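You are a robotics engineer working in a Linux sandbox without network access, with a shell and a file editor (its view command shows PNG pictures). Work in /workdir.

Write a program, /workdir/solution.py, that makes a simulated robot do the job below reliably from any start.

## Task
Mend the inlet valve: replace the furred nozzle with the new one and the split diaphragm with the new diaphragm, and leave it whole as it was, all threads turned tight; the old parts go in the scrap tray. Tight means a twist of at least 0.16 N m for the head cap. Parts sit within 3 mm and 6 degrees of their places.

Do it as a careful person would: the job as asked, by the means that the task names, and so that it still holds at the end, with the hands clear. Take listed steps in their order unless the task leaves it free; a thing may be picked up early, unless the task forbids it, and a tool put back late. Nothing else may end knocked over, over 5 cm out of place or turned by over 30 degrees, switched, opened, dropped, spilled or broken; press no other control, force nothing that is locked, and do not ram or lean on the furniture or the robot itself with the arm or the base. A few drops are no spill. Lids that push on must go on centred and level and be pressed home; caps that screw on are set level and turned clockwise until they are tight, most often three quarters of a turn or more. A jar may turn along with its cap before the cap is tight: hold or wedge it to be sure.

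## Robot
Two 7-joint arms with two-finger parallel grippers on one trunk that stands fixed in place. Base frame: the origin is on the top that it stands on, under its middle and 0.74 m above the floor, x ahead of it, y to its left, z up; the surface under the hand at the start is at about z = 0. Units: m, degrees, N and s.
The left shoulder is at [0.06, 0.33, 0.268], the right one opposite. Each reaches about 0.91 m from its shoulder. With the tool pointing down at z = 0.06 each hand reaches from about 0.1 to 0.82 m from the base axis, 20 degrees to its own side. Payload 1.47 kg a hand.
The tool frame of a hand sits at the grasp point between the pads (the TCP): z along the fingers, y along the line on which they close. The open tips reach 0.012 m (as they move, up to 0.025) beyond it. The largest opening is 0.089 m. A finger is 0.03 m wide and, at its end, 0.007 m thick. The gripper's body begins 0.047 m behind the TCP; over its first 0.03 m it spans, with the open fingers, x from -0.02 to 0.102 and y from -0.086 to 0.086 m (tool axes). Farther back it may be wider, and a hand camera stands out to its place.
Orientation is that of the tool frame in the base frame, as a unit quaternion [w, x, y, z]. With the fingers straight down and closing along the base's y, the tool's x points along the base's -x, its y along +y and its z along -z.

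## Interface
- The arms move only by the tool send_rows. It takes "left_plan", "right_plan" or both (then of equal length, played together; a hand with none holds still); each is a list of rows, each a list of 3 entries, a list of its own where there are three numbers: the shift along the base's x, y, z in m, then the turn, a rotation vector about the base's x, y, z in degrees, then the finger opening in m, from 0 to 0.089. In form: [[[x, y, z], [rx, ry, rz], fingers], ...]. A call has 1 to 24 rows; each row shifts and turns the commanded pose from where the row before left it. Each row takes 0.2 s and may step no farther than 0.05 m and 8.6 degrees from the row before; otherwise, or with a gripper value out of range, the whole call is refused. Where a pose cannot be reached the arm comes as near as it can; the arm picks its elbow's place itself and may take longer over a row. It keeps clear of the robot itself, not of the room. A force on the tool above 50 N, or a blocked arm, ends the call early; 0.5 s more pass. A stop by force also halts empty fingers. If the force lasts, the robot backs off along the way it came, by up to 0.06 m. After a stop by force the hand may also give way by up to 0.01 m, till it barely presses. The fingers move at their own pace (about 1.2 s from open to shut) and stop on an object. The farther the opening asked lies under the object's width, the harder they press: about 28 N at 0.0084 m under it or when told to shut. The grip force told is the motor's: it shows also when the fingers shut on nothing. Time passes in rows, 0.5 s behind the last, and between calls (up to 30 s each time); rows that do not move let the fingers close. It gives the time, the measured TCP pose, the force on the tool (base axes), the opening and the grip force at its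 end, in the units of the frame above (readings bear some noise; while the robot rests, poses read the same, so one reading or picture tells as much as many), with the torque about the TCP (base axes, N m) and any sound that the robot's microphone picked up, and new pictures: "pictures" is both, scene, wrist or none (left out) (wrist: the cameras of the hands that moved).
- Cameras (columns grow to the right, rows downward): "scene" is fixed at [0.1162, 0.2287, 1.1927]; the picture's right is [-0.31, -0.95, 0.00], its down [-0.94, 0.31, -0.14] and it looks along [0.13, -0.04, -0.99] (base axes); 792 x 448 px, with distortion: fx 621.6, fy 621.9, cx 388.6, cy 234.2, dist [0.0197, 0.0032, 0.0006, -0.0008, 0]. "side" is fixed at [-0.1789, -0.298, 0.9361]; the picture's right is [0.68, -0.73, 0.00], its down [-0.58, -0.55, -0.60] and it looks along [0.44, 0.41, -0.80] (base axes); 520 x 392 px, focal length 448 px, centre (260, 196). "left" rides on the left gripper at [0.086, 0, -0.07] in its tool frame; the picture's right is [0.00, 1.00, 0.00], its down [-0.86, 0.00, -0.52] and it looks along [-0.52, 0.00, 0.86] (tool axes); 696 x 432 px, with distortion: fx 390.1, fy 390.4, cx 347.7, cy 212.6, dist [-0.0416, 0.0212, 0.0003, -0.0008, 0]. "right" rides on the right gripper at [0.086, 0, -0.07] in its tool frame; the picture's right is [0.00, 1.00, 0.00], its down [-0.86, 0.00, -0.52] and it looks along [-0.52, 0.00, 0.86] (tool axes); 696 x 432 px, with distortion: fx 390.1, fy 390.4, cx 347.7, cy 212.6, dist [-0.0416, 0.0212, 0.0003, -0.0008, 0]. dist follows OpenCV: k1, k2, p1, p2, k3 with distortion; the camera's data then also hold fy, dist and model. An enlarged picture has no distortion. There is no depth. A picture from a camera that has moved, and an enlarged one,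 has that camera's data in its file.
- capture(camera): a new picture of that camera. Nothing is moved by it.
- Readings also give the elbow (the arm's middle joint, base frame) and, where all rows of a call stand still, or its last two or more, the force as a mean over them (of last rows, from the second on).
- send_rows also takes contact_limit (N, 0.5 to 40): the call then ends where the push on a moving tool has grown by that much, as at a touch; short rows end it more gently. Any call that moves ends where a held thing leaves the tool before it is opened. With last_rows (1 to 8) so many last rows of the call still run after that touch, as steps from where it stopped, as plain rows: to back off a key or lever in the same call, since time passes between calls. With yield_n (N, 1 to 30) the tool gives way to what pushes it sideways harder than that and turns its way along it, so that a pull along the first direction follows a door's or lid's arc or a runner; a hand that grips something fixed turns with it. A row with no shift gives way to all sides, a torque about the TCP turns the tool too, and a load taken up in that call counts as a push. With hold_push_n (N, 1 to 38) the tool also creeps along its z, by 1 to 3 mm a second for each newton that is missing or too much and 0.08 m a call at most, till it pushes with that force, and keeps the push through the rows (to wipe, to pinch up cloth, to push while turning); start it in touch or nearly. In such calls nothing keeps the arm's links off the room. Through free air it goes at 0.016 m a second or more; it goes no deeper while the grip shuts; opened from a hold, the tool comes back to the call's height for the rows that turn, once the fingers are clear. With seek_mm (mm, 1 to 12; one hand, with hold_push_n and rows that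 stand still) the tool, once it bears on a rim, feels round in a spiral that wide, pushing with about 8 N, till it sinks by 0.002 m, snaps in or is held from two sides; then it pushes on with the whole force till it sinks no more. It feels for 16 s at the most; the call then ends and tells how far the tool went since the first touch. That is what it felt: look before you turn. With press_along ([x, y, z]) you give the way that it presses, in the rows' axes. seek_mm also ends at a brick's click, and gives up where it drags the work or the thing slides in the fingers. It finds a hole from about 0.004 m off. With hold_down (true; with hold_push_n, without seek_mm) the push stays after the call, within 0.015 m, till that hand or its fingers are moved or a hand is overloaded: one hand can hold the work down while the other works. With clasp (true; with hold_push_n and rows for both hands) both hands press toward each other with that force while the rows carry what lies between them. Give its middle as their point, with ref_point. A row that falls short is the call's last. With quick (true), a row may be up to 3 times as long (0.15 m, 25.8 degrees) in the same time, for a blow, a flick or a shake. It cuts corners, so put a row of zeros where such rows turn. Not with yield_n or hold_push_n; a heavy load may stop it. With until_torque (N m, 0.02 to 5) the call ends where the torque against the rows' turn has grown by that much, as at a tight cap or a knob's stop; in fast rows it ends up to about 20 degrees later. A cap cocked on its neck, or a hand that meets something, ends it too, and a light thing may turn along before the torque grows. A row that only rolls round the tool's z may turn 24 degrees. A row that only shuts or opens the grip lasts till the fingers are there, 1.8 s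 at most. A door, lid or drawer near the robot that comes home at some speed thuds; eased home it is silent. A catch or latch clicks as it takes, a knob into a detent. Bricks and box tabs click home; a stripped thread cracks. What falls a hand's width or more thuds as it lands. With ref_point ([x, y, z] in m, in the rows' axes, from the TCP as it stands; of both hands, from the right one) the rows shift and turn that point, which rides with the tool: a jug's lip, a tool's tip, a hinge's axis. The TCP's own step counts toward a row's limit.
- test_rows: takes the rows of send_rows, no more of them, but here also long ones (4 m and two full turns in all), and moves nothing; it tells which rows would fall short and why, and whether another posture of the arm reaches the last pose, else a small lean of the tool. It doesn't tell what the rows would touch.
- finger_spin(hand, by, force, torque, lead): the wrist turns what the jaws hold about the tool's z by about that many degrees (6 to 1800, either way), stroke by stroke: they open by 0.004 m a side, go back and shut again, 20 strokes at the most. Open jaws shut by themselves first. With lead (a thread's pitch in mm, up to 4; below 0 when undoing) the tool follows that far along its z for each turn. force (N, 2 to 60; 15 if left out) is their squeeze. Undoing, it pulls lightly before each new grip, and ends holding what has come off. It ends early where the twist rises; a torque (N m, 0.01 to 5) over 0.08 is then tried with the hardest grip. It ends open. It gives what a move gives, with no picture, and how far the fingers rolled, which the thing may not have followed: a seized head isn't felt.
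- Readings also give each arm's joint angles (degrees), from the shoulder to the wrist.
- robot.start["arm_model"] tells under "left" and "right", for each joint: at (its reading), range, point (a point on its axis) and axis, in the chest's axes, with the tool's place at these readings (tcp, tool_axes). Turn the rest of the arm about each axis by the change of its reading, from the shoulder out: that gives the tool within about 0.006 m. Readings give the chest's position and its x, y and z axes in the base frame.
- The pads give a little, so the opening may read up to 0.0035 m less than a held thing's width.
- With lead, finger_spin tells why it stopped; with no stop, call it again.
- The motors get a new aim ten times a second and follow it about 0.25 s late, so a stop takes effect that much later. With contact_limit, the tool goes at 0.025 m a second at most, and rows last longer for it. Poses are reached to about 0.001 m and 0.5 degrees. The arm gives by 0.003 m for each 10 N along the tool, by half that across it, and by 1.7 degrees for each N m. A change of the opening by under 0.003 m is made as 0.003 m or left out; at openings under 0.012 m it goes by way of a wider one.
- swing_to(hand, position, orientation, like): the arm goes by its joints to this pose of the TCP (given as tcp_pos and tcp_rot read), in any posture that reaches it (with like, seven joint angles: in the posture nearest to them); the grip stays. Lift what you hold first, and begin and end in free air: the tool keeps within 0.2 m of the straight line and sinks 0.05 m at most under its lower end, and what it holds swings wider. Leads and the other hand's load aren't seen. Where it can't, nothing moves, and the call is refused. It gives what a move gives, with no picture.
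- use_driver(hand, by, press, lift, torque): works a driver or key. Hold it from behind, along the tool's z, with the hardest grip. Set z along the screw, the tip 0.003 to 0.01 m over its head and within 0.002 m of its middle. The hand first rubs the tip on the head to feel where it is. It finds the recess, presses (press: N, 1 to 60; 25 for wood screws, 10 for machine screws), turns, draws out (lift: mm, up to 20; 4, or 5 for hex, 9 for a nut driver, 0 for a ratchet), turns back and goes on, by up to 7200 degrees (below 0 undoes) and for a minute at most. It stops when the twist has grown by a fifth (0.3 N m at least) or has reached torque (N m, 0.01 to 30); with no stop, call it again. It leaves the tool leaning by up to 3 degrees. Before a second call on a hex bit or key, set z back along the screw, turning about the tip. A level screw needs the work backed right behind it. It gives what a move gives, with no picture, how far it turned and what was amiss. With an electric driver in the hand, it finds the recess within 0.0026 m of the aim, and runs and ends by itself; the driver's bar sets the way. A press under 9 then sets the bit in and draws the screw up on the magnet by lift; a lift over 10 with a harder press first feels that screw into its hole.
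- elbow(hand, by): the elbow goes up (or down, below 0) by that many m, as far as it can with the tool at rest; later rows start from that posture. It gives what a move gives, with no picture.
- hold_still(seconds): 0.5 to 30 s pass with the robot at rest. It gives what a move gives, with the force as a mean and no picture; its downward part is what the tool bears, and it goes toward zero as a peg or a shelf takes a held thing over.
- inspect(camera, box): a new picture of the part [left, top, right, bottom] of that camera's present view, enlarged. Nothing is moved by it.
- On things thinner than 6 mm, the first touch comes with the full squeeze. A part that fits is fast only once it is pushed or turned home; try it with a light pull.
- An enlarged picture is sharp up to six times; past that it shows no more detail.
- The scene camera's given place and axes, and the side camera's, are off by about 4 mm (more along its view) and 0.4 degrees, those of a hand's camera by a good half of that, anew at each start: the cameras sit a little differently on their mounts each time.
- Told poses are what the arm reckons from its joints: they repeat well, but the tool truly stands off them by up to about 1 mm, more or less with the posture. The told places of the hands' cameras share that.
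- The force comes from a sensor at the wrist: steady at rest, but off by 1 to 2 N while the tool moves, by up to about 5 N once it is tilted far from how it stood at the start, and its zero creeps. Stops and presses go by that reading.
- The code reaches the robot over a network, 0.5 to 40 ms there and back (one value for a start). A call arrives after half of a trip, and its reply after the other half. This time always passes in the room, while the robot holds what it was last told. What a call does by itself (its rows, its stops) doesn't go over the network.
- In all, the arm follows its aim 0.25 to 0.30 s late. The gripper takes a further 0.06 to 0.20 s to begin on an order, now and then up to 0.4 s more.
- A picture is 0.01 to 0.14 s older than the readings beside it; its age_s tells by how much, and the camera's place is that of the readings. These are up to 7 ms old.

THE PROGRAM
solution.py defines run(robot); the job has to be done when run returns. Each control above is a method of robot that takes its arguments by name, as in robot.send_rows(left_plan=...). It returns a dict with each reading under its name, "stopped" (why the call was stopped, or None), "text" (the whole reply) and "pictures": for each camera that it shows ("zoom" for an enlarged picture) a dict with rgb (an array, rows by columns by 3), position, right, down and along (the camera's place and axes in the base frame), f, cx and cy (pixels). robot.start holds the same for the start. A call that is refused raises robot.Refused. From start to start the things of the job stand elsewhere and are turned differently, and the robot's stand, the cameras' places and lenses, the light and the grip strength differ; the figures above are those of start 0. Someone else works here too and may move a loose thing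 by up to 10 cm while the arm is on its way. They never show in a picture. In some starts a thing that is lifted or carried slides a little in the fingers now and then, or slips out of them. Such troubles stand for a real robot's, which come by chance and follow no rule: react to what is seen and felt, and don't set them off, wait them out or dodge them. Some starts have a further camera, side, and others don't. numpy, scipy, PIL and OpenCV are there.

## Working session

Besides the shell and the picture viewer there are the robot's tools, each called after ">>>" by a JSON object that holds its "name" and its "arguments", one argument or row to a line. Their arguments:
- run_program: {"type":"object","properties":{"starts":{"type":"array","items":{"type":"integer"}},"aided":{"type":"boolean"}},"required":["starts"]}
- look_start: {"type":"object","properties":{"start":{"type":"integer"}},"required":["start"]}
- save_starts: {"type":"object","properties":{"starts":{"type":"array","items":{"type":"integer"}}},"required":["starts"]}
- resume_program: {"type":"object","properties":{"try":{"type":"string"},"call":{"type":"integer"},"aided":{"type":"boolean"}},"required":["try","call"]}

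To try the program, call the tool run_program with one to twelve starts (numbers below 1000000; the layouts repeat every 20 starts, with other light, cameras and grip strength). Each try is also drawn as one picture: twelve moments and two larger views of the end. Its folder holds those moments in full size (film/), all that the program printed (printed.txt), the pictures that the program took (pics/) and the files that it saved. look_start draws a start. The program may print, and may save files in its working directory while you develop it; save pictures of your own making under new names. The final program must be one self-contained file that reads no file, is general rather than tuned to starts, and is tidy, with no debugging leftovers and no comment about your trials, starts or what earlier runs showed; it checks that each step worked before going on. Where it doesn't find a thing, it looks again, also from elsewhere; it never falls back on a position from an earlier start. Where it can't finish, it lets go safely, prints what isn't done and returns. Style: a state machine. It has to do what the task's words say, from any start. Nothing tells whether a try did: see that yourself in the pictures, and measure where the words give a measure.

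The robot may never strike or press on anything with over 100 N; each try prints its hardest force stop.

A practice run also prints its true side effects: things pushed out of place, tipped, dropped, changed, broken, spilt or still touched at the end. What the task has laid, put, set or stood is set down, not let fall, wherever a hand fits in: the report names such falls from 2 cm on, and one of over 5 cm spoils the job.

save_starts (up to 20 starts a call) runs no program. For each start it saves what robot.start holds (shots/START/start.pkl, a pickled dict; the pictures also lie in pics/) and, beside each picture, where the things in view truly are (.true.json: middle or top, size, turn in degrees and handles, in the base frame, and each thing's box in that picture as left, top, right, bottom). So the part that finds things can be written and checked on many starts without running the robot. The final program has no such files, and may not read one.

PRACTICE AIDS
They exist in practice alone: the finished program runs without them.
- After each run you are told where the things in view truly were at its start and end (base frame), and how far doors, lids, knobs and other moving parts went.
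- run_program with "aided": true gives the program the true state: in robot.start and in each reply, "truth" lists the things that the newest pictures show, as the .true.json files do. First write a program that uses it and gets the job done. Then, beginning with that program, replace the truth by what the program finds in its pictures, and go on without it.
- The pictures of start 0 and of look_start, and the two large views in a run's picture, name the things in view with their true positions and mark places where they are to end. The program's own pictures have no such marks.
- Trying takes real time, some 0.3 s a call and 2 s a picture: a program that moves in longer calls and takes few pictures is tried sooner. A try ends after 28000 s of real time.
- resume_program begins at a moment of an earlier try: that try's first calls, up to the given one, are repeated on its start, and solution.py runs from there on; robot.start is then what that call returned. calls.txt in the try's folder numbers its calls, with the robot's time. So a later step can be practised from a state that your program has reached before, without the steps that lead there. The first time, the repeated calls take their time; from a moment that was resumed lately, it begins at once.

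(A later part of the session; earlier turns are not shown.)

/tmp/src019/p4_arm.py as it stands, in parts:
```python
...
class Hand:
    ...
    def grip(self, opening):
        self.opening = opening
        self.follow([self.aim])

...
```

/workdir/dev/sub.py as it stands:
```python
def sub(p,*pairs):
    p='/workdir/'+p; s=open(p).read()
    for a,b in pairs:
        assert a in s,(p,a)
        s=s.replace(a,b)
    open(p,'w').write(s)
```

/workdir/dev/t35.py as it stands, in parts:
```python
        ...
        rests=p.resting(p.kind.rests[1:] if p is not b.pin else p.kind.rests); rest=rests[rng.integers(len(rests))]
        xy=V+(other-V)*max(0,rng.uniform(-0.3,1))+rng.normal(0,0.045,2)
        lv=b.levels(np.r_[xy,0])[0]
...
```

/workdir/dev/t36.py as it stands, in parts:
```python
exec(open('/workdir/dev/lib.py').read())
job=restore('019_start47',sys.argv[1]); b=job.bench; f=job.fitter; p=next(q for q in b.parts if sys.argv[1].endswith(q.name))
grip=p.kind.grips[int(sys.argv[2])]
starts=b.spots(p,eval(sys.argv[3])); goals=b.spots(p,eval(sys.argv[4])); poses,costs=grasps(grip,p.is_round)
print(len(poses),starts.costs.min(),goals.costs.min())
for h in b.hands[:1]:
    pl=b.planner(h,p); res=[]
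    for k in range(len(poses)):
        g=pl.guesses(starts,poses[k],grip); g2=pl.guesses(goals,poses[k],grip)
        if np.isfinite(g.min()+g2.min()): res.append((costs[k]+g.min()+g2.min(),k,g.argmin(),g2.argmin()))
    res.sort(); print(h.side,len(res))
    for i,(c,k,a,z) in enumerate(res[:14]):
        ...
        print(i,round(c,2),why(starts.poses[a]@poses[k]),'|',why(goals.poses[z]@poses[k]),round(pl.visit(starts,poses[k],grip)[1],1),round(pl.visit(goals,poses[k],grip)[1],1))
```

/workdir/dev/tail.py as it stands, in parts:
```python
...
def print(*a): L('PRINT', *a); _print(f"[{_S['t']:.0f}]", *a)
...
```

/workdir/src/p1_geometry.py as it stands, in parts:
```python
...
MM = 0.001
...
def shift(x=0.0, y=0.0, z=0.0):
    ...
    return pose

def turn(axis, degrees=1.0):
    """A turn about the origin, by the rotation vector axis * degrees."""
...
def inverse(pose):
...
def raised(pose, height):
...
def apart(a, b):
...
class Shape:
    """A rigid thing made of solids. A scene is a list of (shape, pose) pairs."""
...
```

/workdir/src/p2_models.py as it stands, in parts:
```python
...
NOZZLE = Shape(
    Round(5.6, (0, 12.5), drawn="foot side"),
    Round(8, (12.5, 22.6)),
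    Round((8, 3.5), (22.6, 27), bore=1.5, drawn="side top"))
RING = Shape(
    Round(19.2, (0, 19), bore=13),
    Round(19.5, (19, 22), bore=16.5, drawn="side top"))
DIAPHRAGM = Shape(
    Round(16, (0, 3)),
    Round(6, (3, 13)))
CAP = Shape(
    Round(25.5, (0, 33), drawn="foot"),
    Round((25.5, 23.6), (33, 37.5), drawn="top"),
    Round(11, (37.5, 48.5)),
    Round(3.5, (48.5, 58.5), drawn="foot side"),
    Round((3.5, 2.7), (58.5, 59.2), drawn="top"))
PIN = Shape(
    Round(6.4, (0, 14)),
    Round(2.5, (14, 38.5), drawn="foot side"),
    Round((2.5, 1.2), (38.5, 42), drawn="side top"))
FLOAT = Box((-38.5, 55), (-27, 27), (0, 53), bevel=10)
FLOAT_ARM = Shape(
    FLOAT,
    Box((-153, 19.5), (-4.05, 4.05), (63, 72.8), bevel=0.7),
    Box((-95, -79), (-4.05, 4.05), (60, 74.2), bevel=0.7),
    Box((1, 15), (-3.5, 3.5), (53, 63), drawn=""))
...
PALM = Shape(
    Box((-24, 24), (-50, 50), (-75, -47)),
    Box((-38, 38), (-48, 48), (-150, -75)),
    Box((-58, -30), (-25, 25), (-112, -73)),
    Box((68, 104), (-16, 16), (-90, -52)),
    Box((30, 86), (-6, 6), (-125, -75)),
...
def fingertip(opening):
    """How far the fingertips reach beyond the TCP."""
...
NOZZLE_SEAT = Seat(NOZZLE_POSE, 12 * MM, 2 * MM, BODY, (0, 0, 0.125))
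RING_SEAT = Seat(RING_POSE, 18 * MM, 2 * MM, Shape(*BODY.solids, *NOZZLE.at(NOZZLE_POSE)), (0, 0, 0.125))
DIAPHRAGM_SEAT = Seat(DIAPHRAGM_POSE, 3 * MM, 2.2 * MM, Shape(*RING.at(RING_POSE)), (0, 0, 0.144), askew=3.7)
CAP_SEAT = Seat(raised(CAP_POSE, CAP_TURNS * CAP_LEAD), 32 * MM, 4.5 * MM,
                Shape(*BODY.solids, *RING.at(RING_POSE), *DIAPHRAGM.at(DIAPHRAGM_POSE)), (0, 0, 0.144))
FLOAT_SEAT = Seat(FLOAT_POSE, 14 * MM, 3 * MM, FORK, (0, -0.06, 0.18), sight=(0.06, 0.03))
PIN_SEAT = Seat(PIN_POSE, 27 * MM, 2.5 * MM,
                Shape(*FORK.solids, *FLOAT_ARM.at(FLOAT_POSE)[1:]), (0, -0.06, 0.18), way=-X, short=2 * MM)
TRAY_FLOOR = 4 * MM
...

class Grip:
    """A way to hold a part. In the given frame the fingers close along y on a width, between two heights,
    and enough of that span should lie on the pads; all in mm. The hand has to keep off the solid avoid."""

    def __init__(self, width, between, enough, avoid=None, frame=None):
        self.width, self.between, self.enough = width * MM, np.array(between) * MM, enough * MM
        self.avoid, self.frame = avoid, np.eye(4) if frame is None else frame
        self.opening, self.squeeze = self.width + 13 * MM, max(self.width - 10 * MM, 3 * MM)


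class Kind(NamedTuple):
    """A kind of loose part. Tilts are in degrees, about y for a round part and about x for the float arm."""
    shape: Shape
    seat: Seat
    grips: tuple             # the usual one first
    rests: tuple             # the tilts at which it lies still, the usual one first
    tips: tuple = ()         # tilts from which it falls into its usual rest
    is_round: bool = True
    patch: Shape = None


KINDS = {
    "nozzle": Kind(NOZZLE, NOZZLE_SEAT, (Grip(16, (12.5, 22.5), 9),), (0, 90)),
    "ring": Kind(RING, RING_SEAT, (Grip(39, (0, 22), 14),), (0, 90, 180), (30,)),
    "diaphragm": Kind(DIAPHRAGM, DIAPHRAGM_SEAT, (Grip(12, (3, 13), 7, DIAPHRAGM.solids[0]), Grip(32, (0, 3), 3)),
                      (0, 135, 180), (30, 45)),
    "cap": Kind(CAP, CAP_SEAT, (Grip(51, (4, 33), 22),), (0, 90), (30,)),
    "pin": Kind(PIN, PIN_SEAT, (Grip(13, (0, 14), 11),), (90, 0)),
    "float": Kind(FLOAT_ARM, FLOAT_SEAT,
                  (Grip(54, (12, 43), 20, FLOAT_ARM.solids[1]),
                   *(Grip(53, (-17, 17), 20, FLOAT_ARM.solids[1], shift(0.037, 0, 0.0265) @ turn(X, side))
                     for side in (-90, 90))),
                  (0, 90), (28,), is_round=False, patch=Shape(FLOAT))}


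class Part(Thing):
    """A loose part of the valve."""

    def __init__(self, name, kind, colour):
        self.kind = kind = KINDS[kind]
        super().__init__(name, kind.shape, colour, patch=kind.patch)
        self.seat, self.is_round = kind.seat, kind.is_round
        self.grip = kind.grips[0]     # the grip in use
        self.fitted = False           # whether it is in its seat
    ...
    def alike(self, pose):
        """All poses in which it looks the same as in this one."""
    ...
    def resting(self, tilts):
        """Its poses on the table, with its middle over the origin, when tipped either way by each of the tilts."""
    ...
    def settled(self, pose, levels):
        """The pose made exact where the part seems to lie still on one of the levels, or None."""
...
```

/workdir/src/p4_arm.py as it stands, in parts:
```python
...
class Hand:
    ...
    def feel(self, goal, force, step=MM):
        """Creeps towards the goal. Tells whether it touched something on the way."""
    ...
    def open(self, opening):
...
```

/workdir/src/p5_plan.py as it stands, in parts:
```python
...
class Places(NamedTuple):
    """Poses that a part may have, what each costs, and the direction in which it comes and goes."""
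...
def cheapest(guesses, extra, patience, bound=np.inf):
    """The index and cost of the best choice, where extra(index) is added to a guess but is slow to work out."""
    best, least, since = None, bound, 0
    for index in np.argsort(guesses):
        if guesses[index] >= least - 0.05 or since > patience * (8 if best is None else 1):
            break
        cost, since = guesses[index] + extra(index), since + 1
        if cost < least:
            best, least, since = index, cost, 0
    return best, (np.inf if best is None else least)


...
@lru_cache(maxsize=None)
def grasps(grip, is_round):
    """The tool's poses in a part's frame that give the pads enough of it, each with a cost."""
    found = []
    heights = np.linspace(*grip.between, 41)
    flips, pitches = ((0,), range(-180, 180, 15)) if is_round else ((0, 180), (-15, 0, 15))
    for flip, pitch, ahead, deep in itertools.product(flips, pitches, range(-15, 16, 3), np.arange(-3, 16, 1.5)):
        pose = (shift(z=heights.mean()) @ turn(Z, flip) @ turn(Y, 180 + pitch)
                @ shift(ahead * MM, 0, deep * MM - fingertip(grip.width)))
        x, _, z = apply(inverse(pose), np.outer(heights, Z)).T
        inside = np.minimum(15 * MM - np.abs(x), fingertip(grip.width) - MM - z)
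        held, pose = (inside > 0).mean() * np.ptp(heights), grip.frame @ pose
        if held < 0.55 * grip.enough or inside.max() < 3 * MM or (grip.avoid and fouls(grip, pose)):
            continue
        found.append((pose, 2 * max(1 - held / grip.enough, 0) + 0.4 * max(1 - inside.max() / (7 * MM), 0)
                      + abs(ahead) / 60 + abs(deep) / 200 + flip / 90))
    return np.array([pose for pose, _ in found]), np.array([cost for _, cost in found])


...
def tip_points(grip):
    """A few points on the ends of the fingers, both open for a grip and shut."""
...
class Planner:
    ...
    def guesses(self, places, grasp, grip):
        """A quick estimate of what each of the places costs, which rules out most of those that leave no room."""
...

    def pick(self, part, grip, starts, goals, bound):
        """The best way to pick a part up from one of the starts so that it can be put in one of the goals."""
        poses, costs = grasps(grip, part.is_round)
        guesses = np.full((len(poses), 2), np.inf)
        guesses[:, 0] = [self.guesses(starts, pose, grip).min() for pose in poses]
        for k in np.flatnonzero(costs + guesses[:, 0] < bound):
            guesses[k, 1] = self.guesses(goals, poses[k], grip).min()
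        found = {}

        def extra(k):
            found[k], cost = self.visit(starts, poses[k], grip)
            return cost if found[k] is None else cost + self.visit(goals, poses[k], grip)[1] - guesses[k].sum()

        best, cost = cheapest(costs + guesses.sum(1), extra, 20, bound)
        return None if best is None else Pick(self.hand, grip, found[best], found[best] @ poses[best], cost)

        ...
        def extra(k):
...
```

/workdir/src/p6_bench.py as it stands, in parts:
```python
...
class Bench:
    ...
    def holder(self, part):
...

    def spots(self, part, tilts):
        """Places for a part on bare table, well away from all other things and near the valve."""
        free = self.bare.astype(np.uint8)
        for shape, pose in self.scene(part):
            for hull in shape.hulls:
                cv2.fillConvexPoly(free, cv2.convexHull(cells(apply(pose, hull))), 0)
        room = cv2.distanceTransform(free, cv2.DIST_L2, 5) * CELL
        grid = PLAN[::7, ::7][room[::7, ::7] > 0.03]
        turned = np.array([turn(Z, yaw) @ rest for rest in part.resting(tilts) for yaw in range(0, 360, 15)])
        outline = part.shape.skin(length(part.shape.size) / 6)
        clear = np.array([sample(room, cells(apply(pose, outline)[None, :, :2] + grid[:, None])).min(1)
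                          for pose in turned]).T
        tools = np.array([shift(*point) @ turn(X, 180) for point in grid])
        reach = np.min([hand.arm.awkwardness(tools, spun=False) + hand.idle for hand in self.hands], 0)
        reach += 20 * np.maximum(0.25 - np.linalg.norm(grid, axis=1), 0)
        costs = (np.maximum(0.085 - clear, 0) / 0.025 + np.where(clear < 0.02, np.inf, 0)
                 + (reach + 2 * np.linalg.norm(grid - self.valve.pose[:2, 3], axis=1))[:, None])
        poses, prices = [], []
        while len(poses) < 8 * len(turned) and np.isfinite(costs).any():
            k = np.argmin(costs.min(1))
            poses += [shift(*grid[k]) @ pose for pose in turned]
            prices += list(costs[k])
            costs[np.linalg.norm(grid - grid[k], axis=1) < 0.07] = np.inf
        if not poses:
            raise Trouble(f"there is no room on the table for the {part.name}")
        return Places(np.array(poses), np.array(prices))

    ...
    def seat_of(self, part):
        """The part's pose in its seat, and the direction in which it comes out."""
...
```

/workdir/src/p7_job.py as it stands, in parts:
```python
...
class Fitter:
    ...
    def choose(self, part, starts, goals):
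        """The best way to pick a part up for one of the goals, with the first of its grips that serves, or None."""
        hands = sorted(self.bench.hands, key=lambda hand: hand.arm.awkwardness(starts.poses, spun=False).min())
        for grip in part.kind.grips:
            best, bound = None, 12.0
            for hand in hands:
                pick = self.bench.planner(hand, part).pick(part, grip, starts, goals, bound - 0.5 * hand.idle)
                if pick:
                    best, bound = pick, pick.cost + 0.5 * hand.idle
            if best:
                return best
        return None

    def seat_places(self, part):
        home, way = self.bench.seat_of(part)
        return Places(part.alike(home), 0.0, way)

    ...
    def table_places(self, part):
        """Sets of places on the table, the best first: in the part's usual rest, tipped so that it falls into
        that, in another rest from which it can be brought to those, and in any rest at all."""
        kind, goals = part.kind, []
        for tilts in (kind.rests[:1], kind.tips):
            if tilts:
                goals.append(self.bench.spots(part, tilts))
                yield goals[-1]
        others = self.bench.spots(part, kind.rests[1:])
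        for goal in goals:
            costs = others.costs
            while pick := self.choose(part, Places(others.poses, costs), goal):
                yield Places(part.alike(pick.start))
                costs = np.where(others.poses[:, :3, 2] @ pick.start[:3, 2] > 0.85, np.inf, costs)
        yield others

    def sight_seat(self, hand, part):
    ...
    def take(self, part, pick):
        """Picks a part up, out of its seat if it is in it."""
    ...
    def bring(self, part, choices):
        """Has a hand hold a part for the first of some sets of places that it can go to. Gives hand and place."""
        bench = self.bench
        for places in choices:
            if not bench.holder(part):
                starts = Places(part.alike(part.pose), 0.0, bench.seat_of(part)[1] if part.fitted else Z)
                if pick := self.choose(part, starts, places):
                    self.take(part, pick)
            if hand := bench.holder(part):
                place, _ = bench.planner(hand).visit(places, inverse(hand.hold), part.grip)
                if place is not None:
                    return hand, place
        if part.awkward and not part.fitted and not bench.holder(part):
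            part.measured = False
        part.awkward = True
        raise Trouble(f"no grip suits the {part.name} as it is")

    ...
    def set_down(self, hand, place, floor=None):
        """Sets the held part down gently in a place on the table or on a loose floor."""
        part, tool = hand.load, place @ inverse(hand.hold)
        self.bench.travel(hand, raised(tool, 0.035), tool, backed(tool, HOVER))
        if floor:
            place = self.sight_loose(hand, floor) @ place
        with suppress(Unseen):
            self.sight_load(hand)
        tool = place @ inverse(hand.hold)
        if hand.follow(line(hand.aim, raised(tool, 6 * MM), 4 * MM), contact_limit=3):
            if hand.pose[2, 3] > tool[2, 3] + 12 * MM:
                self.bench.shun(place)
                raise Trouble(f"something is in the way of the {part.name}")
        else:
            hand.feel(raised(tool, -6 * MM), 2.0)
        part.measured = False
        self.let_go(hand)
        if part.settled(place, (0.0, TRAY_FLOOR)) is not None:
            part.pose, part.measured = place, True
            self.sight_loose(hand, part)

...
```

```bash
cd /workdir; python3 - <<'EOF'
exec(open('dev/sub.py').read())
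s=open('src/p2_models.py').read()
a,b=s.index('class Grip:'),s.index('class Part(')
s=s[:a]+'''class Grip:
    """A way to hold a part; sizes are given in mm.

    In the given frame the fingers close along y on a width, between two heights, and enough of that span
    should lie on the pads. The tool comes from above, turned about y by one of the pitches and about z by
    one of the flips, at places that are step apart. The hand has to keep off the solid avoid.
    """

    def __init__(self, width, between, enough, frame=np.eye(4), pitches=range(-180, 180, 15), flips=(0,), step=3,
                 avoid=None):
        self.width, self.between, self.enough, self.step = (np.multiply(v, MM) for v in (width, between, enough, step))
        self.frame, self.pitches, self.flips, self.avoid = frame, pitches, flips, avoid
        self.opening, self.squeeze = self.width + 13 * MM, max(self.width - 10 * MM, 3 * MM)


def by_the_ends(shape):
    return Grip(shape.size[2] / MM, (-2, 2), 4, shift(*shape.middle) @ turn(X, 90), flips=(0, 180), step=4)


def on_the_float(width, between, frame):
    return Grip(width, between, 20, frame, (-15, 0, 15), (0, 180), avoid=FLOAT_ARM.solids[1])


class Kind(NamedTuple):
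    """A kind of loose part. Tilts are in degrees, about y for a round part and about x for the float arm."""
    shape: Shape
    seat: Seat
    grips: tuple             # the usual one first
    rests: tuple             # the tilts at which it lies still, the usual one first
    tips: tuple = ()         # tilts from which it falls into its usual rest
    is_round: bool = True
    patch: Shape = None


KINDS = {
    "nozzle": Kind(NOZZLE, NOZZLE_SEAT,
                   (Grip(16, (12.5, 22.5), 9), Grip(16, (12.5, 22.5), 9, pitches=(-30, -26, 26, 30), step=1),
                    by_the_ends(NOZZLE)), (0, 90)),
    "ring": Kind(RING, RING_SEAT, (Grip(39, (0, 22), 14), by_the_ends(RING)), (0, 90, 180), (30,)),
    "diaphragm": Kind(DIAPHRAGM, DIAPHRAGM_SEAT,
                      (Grip(12, (3, 13), 7, avoid=DIAPHRAGM.solids[0]), Grip(32, (0, 3), 3)), (0, 135, 180), (50,)),
    "cap": Kind(CAP, CAP_SEAT, (Grip(51, (4, 33), 22), by_the_ends(CAP)), (0, 90), (30,)),
    "pin": Kind(PIN, PIN_SEAT, (Grip(13, (0, 14), 11), by_the_ends(PIN)), (90, 0)),
    "float": Kind(FLOAT_ARM, FLOAT_SEAT,
                  (on_the_float(54, (12, 43), np.eye(4)),
                   *(on_the_float(53, (-17, 17), shift(0.037, 0, 0.0265) @ turn(X, side)) for side in (-90, 90))),
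                  (0, 90), (28,), is_round=False, patch=Shape(FLOAT))}


'''+s[b:]
open('src/p2_models.py','w').write(s)
sub('src/p5_plan.py',
("def grasps(grip, is_round):","def grasps(grip):"),("grasps(grip, part.is_round)","grasps(grip)"),
("def pick(self, part, grip,","def pick(self, grip,"),
("""    flips, pitches = ((0,), range(-180, 180, 15)) if is_round else ((0, 180), (-15, 0, 15))
    for flip, pitch, ahead, deep in itertools.product(flips, pitches, range(-15, 16, 3), np.arange(-3, 16, 1.5)):
        pose = (shift(z=heights.mean()) @ turn(Z, flip) @ turn(Y, 180 + pitch)
                @ shift(ahead * MM, 0, deep * MM - fingertip(grip.width)))
""","""    aheads, depths = np.arange(-15 * MM, 15.5 * MM, grip.step), np.arange(-3 * MM, 16 * MM, grip.step / 2)
    for flip, pitch, ahead, deep in itertools.product(grip.flips, grip.pitches, aheads, depths):
        pose = (shift(z=heights.mean()) @ turn(Z, flip) @ turn(Y, 180 + pitch)
                @ shift(ahead, 0, deep - fingertip(grip.width)))
"""),
("abs(ahead) / 60 + abs(deep) / 200","abs(ahead) / (60 * MM) + abs(deep) / (200 * MM)"))
sub('src/p7_job.py',
(".pick(part, grip,",".pick(grip,"),
("""        kind, goals = part.kind, []
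        for tilts in (kind.rests[:1], kind.tips):
            if tilts:
                goals.append(self.bench.spots(part, tilts))
                yield goals[-1]
        others = self.bench.spots(part, kind.rests[1:])
        for goal in goals:
            costs = others.costs
            while pick := self.choose(part, Places(others.poses, costs), goal):
                yield Places(part.alike(pick.start))
                costs = np.where(others.poses[:, :3, 2] @ pick.start[:3, 2] > 0.85, np.inf, costs)
        yield others
""","""        bench, kind = self.bench, part.kind
        goals = [bench.spots(part, kind.rests[:1])]
        yield goals[0]
        if kind.tips:
            goals.append(bench.spots(part, kind.tips, above=6 * MM))
            yield goals[1]
        others = bench.spots(part, kind.rests[1:])
        if bench.holder(part) or self.choose(part, self.present_places(part), others):
            for goal in goals:
                costs = others.costs
                while pick := self.choose(part, Places(others.poses, costs), goal):
                    yield Places(part.alike(pick.start))
                    costs = np.where(others.poses[:, :3, 2] @ pick.start[:3, 2] > 0.85, np.inf, costs)
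            yield others
"""),
("""    def seat_places(self, part):""","""    def present_places(self, part):
        return Places(part.alike(part.pose), 0.0, self.bench.seat_of(part)[1] if part.fitted else Z)

    def seat_places(self, part):"""),
("""            if not bench.holder(part):
                starts = Places(part.alike(part.pose), 0.0, bench.seat_of(part)[1] if part.fitted else Z)
                if pick := self.choose(part, starts, places):
                    self.take(part, pick)
""","""            if not bench.holder(part) and (pick := self.choose(part, self.present_places(part), places)):
                self.take(part, pick)
"""),
("""        part, tool = hand.load, place @ inverse(hand.hold)
        self.bench.travel""","""        part, tool = hand.load, place @ inverse(hand.hold)
        rests = part.settled(place, (0.0, TRAY_FLOOR)) is not None
        self.bench.travel"""),
("hand.feel(raised(tool, -6 * MM), 2.0)","hand.feel(raised(tool, -6 * MM if rests else 0.0), 2.0)"),
("""        if part.settled(place, (0.0, TRAY_FLOOR)) is not None:
""","""        if rests:
"""))
sub('src/p6_bench.py',
("def spots(self, part, tilts):","def spots(self, part, tilts, above=0.0):"),
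("poses += [shift(*grid[k]) @ pose","poses += [shift(*grid[k], above) @ pose"))
EOF
sed -i 's/rng.normal(0,0.045,2)/rng.normal(0,0.05,2)/' dev/t35.py
(timeout 570 python3 dev/t35.py 1 40 "FIT new nozzle" "FIT new diaphragm" "SCRAP furred nozzle" "SCRAP split diaphragm" > /tmp/o1.txt 2>&1 &  timeout 570 python3 dev/t35.py 2 32 "FIT seat ring" "FIT float arm" "FIT head cap" "FIT pivot pin" > /tmp/o2.txt 2>&1; wait); sort -k2,3 /tmp/o1.txt /tmp/o2.txt
```

```text
29 float arm tilt 90 hd 7 at [353.  -9.] rel [123.  16.] 90[2](r 2.0) 90[2](l 2.0) 90[2](l 1.3) 90[2](l 1.3) 90[2](l 1.3) LOOP 252s
33 float arm tilt 90 hd -89 at [143.  92.] rel [-88. -33.] STUCK 6s
42 float arm tilt 90 hd 9 at [317. 105.] rel [ 37. -20.] STUCK 6s
23 furred nozzle tilt 90 hd 45 at [ 390. -277.] rel [  61. -352.] GO(r 0.3) 2s
31 furred nozzle tilt 90 hd 56 at [ 236. -121.] rel [ -43. -146.] GO(r 5.8) 4s
33 furred nozzle tilt 90 hd -77 at [260. 170.] rel [30. 45.] STUCK 10s
34 furred nozzle tilt 90 hd 174 at [ 273. -249.] rel [  -6. -273.] GO(r 0.7) 1s
34 furred nozzle tilt 90 hd 95 at [249.  19.] rel [-31.  -6.] STUCK 20s
37 furred nozzle tilt 90 hd -46 at [ 202. -153.] rel [ -78. -178.] GO(r 2.4) 1s
38 furred nozzle tilt 90 hd 113 at [267. 155.] rel [-63.  29.] STUCK 14s
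49 furred nozzle tilt 90 hd 91 at [268. -88.] rel [ 38. -62.] STUCK 17s
26 head cap tilt 90 hd -139 at [333. -43.] rel [   3. -218.] GO(l 4.6) 6s
59 head cap tilt 90 hd 172 at [ 443. -391.] rel [ 214. -315.] GO(r 3.8) 9s
23 new diaphragm tilt 180 hd 81 at [354. -90.] rel [  25. -165.] 135[2](l 3.3) 50[1](r 4.3) GO(r 0.1) 19s
30 new diaphragm tilt 135 hd -55 at [442.  77.] rel [113. -98.] 135[2](l 0.3) 50[1](l 3.9) GO(l 0.1) 17s
30 new diaphragm tilt 135 hd 152 at [265. 220.] rel [-65.  45.] 135[7](r 5.9) 50[1](l 5.8) GO(l 0.1) 52s
30 new diaphragm tilt 135 hd 67 at [326. 135.] rel [ -4. -40.] STUCK 5s
30 new diaphragm tilt 180 hd 4 at [285. 167.] rel [-44.  -8.] 135[2](l 1.9) 50[1](l 3.9) GO(l 0.1) 19s
34 new diaphragm tilt 135 hd -0 at [325. 210.] rel [ 45. 185.] 135[2](r 2.0) 50[1](r 3.8) GO(r 0.1) 18s
35 new diaphragm tilt 135 hd -143 at [452. 232.] rel [122. 208.] 50[1](r 3.6) GO(r 0.1) 4s
38 new diaphragm tilt 135 hd 112 at [361. 157.] rel [31. 31.] STUCK 6s
47 new diaphragm tilt 135 hd 77 at [167. 421.] rel [-163.  345.] 135[2](l 2.4) 50[1](l 4.3) GO(l 0.1) 14s
26 new nozzle tilt 90 hd 3 at [152.  57.] rel [-177. -118.] 90[1](r 3.1) 0[0](r 5.6) GO(r 1.7) 30s
30 new nozzle tilt 90 hd -171 at [209. 183.] rel [-121.    9.] 90[1](l 2.0) 0[0](r 5.1) GO(r 1.7) 21s
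30 new nozzle tilt 90 hd -90 at [260. 168.] rel [-70.  -7.] 90[1](r 4.6) 0[0](r 5.1) GO(r 1.7) 35s
31 new nozzle tilt 90 hd -166 at [218. 115.] rel [-62.  91.] 90[1](r 2.9) 0[0](r 5.2) GO(r 0.5) 32s
32 new nozzle tilt 90 hd -49 at [434. -18.] rel [104.   8.] 90[1](r 0.3) 0[0](r 5.3) GO(r 0.5) 27s
33 new nozzle tilt 90 hd -53 at [237. 174.] rel [ 8. 50.] STUCK 14s
59 new nozzle tilt 90 hd 51 at [316.  83.] rel [ 86. 159.] 0[0](l 5.8) GO(r 0.5) 7s
21 pivot pin tilt 90 hd 171 at [ 458. -140.] rel [ 177. -115.] GO(r 2.0) 2s
38 pivot pin tilt 0 hd 0 at [418. 144.] rel [88. 18.] 0[1](l 0.7) 0[1](l 0.5) 0[1](l 0.5) 0[1](l 0.5) 0[1](l 0.5) LOOP 78s
42 pivot pin tilt 0 hd 0 at [282.  88.] rel [  2. -37.] STUCK 7s
30 seat ring tilt 90 hd 21 at [217. 542.] rel [-112.  367.] GO(l 3.1) 1s
47 seat ring tilt 180 hd 36 at [317.  -0.] rel [-13. -76.] STUCK 22s
59 seat ring tilt 90 hd 107 at [ 572. -342.] rel [ 342. -267.] 30[1](r 2.4) GO(r 0.0) 13s
26 split diaphragm tilt 135 hd -121 at [331. 139.] rel [  1. -36.] STUCK 6s
29 split diaphragm tilt 135 hd -166 at [ 393. -227.] rel [ 164. -202.] GO(r 0.7) 5s
31 split diaphragm tilt 135 hd -132 at [226.  97.] rel [-55.  73.] GO(r 5.2) 3s
31 split diaphragm tilt 135 hd 140 at [199.  80.] rel [-81.  55.] GO(r 3.4) 5s
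34 split diaphragm tilt 135 hd 62 at [343. -58.] rel [ 63. -83.] GO(r 2.2) 2s
35 split diaphragm tilt 135 hd -132 at [368.   9.] rel [ 38. -16.] STUCK 6s
40 split diaphragm tilt 135 hd -52 at [248. -46.] rel [ -81. -221.] GO(r 0.6) 4s
42 split diaphragm tilt 135 hd -21 at [236.  -8.] rel [ -44. -133.] GO(r 1.1) 4s
42 split diaphragm tilt 135 hd 163 at [267.  52.] rel [-12. -73.] STUCK 10s
```

```bash
cd /workdir; python3 - <<'EOF'
exec(open('dev/sub.py').read())
sub('src/p2_models.py',
("""    return Grip(shape.size[2] / MM, (-2, 2), 4, shift(*shape.middle) @ turn(X, 90), flips=(0, 180), step=4)""",
 """    return Grip(shape.size[2] / MM, (-2, 2), 4, shift(*shape.middle) @ turn(Y, -90) @ turn(Z, 90), (0,), (0, 180))"""),
("by_the_ends(PIN)), (90, 0))","by_the_ends(PIN)), (90, 0), (50,))"))
sub('src/p5_plan.py',
("""        if guesses[index] >= least - 0.05 or since > patience * (8 if best is None else 1):
            break
        cost, since = guesses[index] + extra(index), since + 1
""","""        if guesses[index] >= least - 0.05 or since > patience:
            break
        cost, since = guesses[index] + extra(index), since + (best is not None)
"""))
sub('dev/t36.py',("grasps(grip,p.is_round)","grasps(grip)"),("eval(sys.argv[4]))","eval(sys.argv[4]),0.006)"))
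EOF
python3 dev/t36.py "FIT float arm" 1 "(90,)" "(28,)"; python3 - <<'EOF'
exec(open('/workdir/dev/lib.py').read())
p=Part('f','float','blue'); g=p.kind.grips[1]; P,c=grasps(g); print(len(P))
for rest in p.resting((90,28)):
    T=raised(rest,0.006)@P; lean=np.degrees(np.arccos(-T[:,2,2]))
    low=(T[:,2,:3]@tip_points(g).T).min(1)+T[:,2,3]; lp=(T[:,2,:3]@PALM.corners.T).min(1)+T[:,2,3]
    print(lean.min(),lean.max(),low.max(),lp.max())
EOF
```

```text
418 0.8018076901510399 0.7598082459344998
right 150
0 6.47 [ 0.41 65.23 -0.    0.  ] room 24.0 palm 93 solve True reach True | [  0.46 -40.81  46.93 -40.52] room -8.2 palm 24 solve True reach True 2.1 inf
1 6.52 [ 0.41 65.62 -0.    0.  ] room 24.0 palm 93 solve True reach True | [  0.45 -41.06  46.75 -40.72] room -8.2 palm 24 solve True reach True 2.1 inf
2 6.57 [ 0.41 66.   -0.    0.  ] room 24.0 palm 93 solve True reach True | [  0.45 -41.31  46.57 -40.93] room -8.2 palm 24 solve True reach True 2.1 inf
3 6.63 [ 0.41 65.23 -0.    0.  ] room 25.0 palm 94 solve True reach True | [  0.45 -40.69  47.01 -40.42] room -7.5 palm 25 solve True reach True 2.1 inf
4 6.68 [ 0.41 65.62 -0.    0.  ] room 25.0 palm 94 solve True reach True | [  0.45 -40.93  46.84 -40.62] room -7.5 palm 25 solve True reach True 2.1 inf
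5 6.68 [ 0.41 66.39 -0.    0.  ] room 24.0 palm 93 solve True reach True | [  0.45 -41.56  46.39 -41.13] room -8.2 palm 24 solve True reach True 2.1 inf
6 6.73 [ 0.41 66.   -0.    0.  ] room 25.0 palm 94 solve True reach True | [  0.45 -41.18  46.66 -40.83] room -7.5 palm 25 solve True reach True 2.1 inf
7 6.79 [ 0.41 65.23 -0.    0.  ] room 25.0 palm 96 solve True reach True | [  0.45 -40.56  47.1  -40.31] room -6.8 palm 26 solve True reach True 2.1 inf
8 6.84 [ 0.41 65.62 -0.    0.  ] room 25.0 palm 96 solve True reach True | [  0.45 -40.81  46.93 -40.52] room -6.8 palm 26 solve True reach True 2.1 inf
9 6.84 [ 0.41 66.39 -0.    0.  ] room 25.0 palm 94 solve True reach True | [  0.45 -41.44  46.48 -41.03] room -7.5 palm 25 solve True reach True 2.1 inf
10 6.88 [ 0.41 65.23 -0.    0.  ] room 25.0 palm 97 solve True reach True | [  0.45 -40.43  47.19 -40.21] room -6.1 palm 26 solve True reach True 2.1 inf
11 6.88 [  0.41  66.09 -13.71   6.08] room 23.1 palm 72 solve True reach True | [  0.45 -32.11  57.46 -25.92] room -8.8 palm 22 solve True reach True 2.2 inf
12 6.89 [ 0.41 66.   -0.    0.  ] room 25.0 palm 96 solve True reach True | [  0.45 -41.06  46.75 -40.72] room -6.8 palm 26 solve True reach True 2.1 inf
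13 6.9 [ 0.4  66.78 -0.    0.  ] room 24.0 palm 93 solve True reach True | [  0.45 -41.82  46.21 -41.34] room -8.2 palm 24 solve True reach True 2.1 inf
418
165.0 180.0 0.025226666666666668 -0.26240168037971073
116.96683707788452 117.99999999999999 -0.0015881348842910203 -0.13556833426673454
62.0 63.03316292211548 0.004771639886248513 0.02702431122450378
0.0 15.000000000000018 0.036000000000000004 0.10498
```

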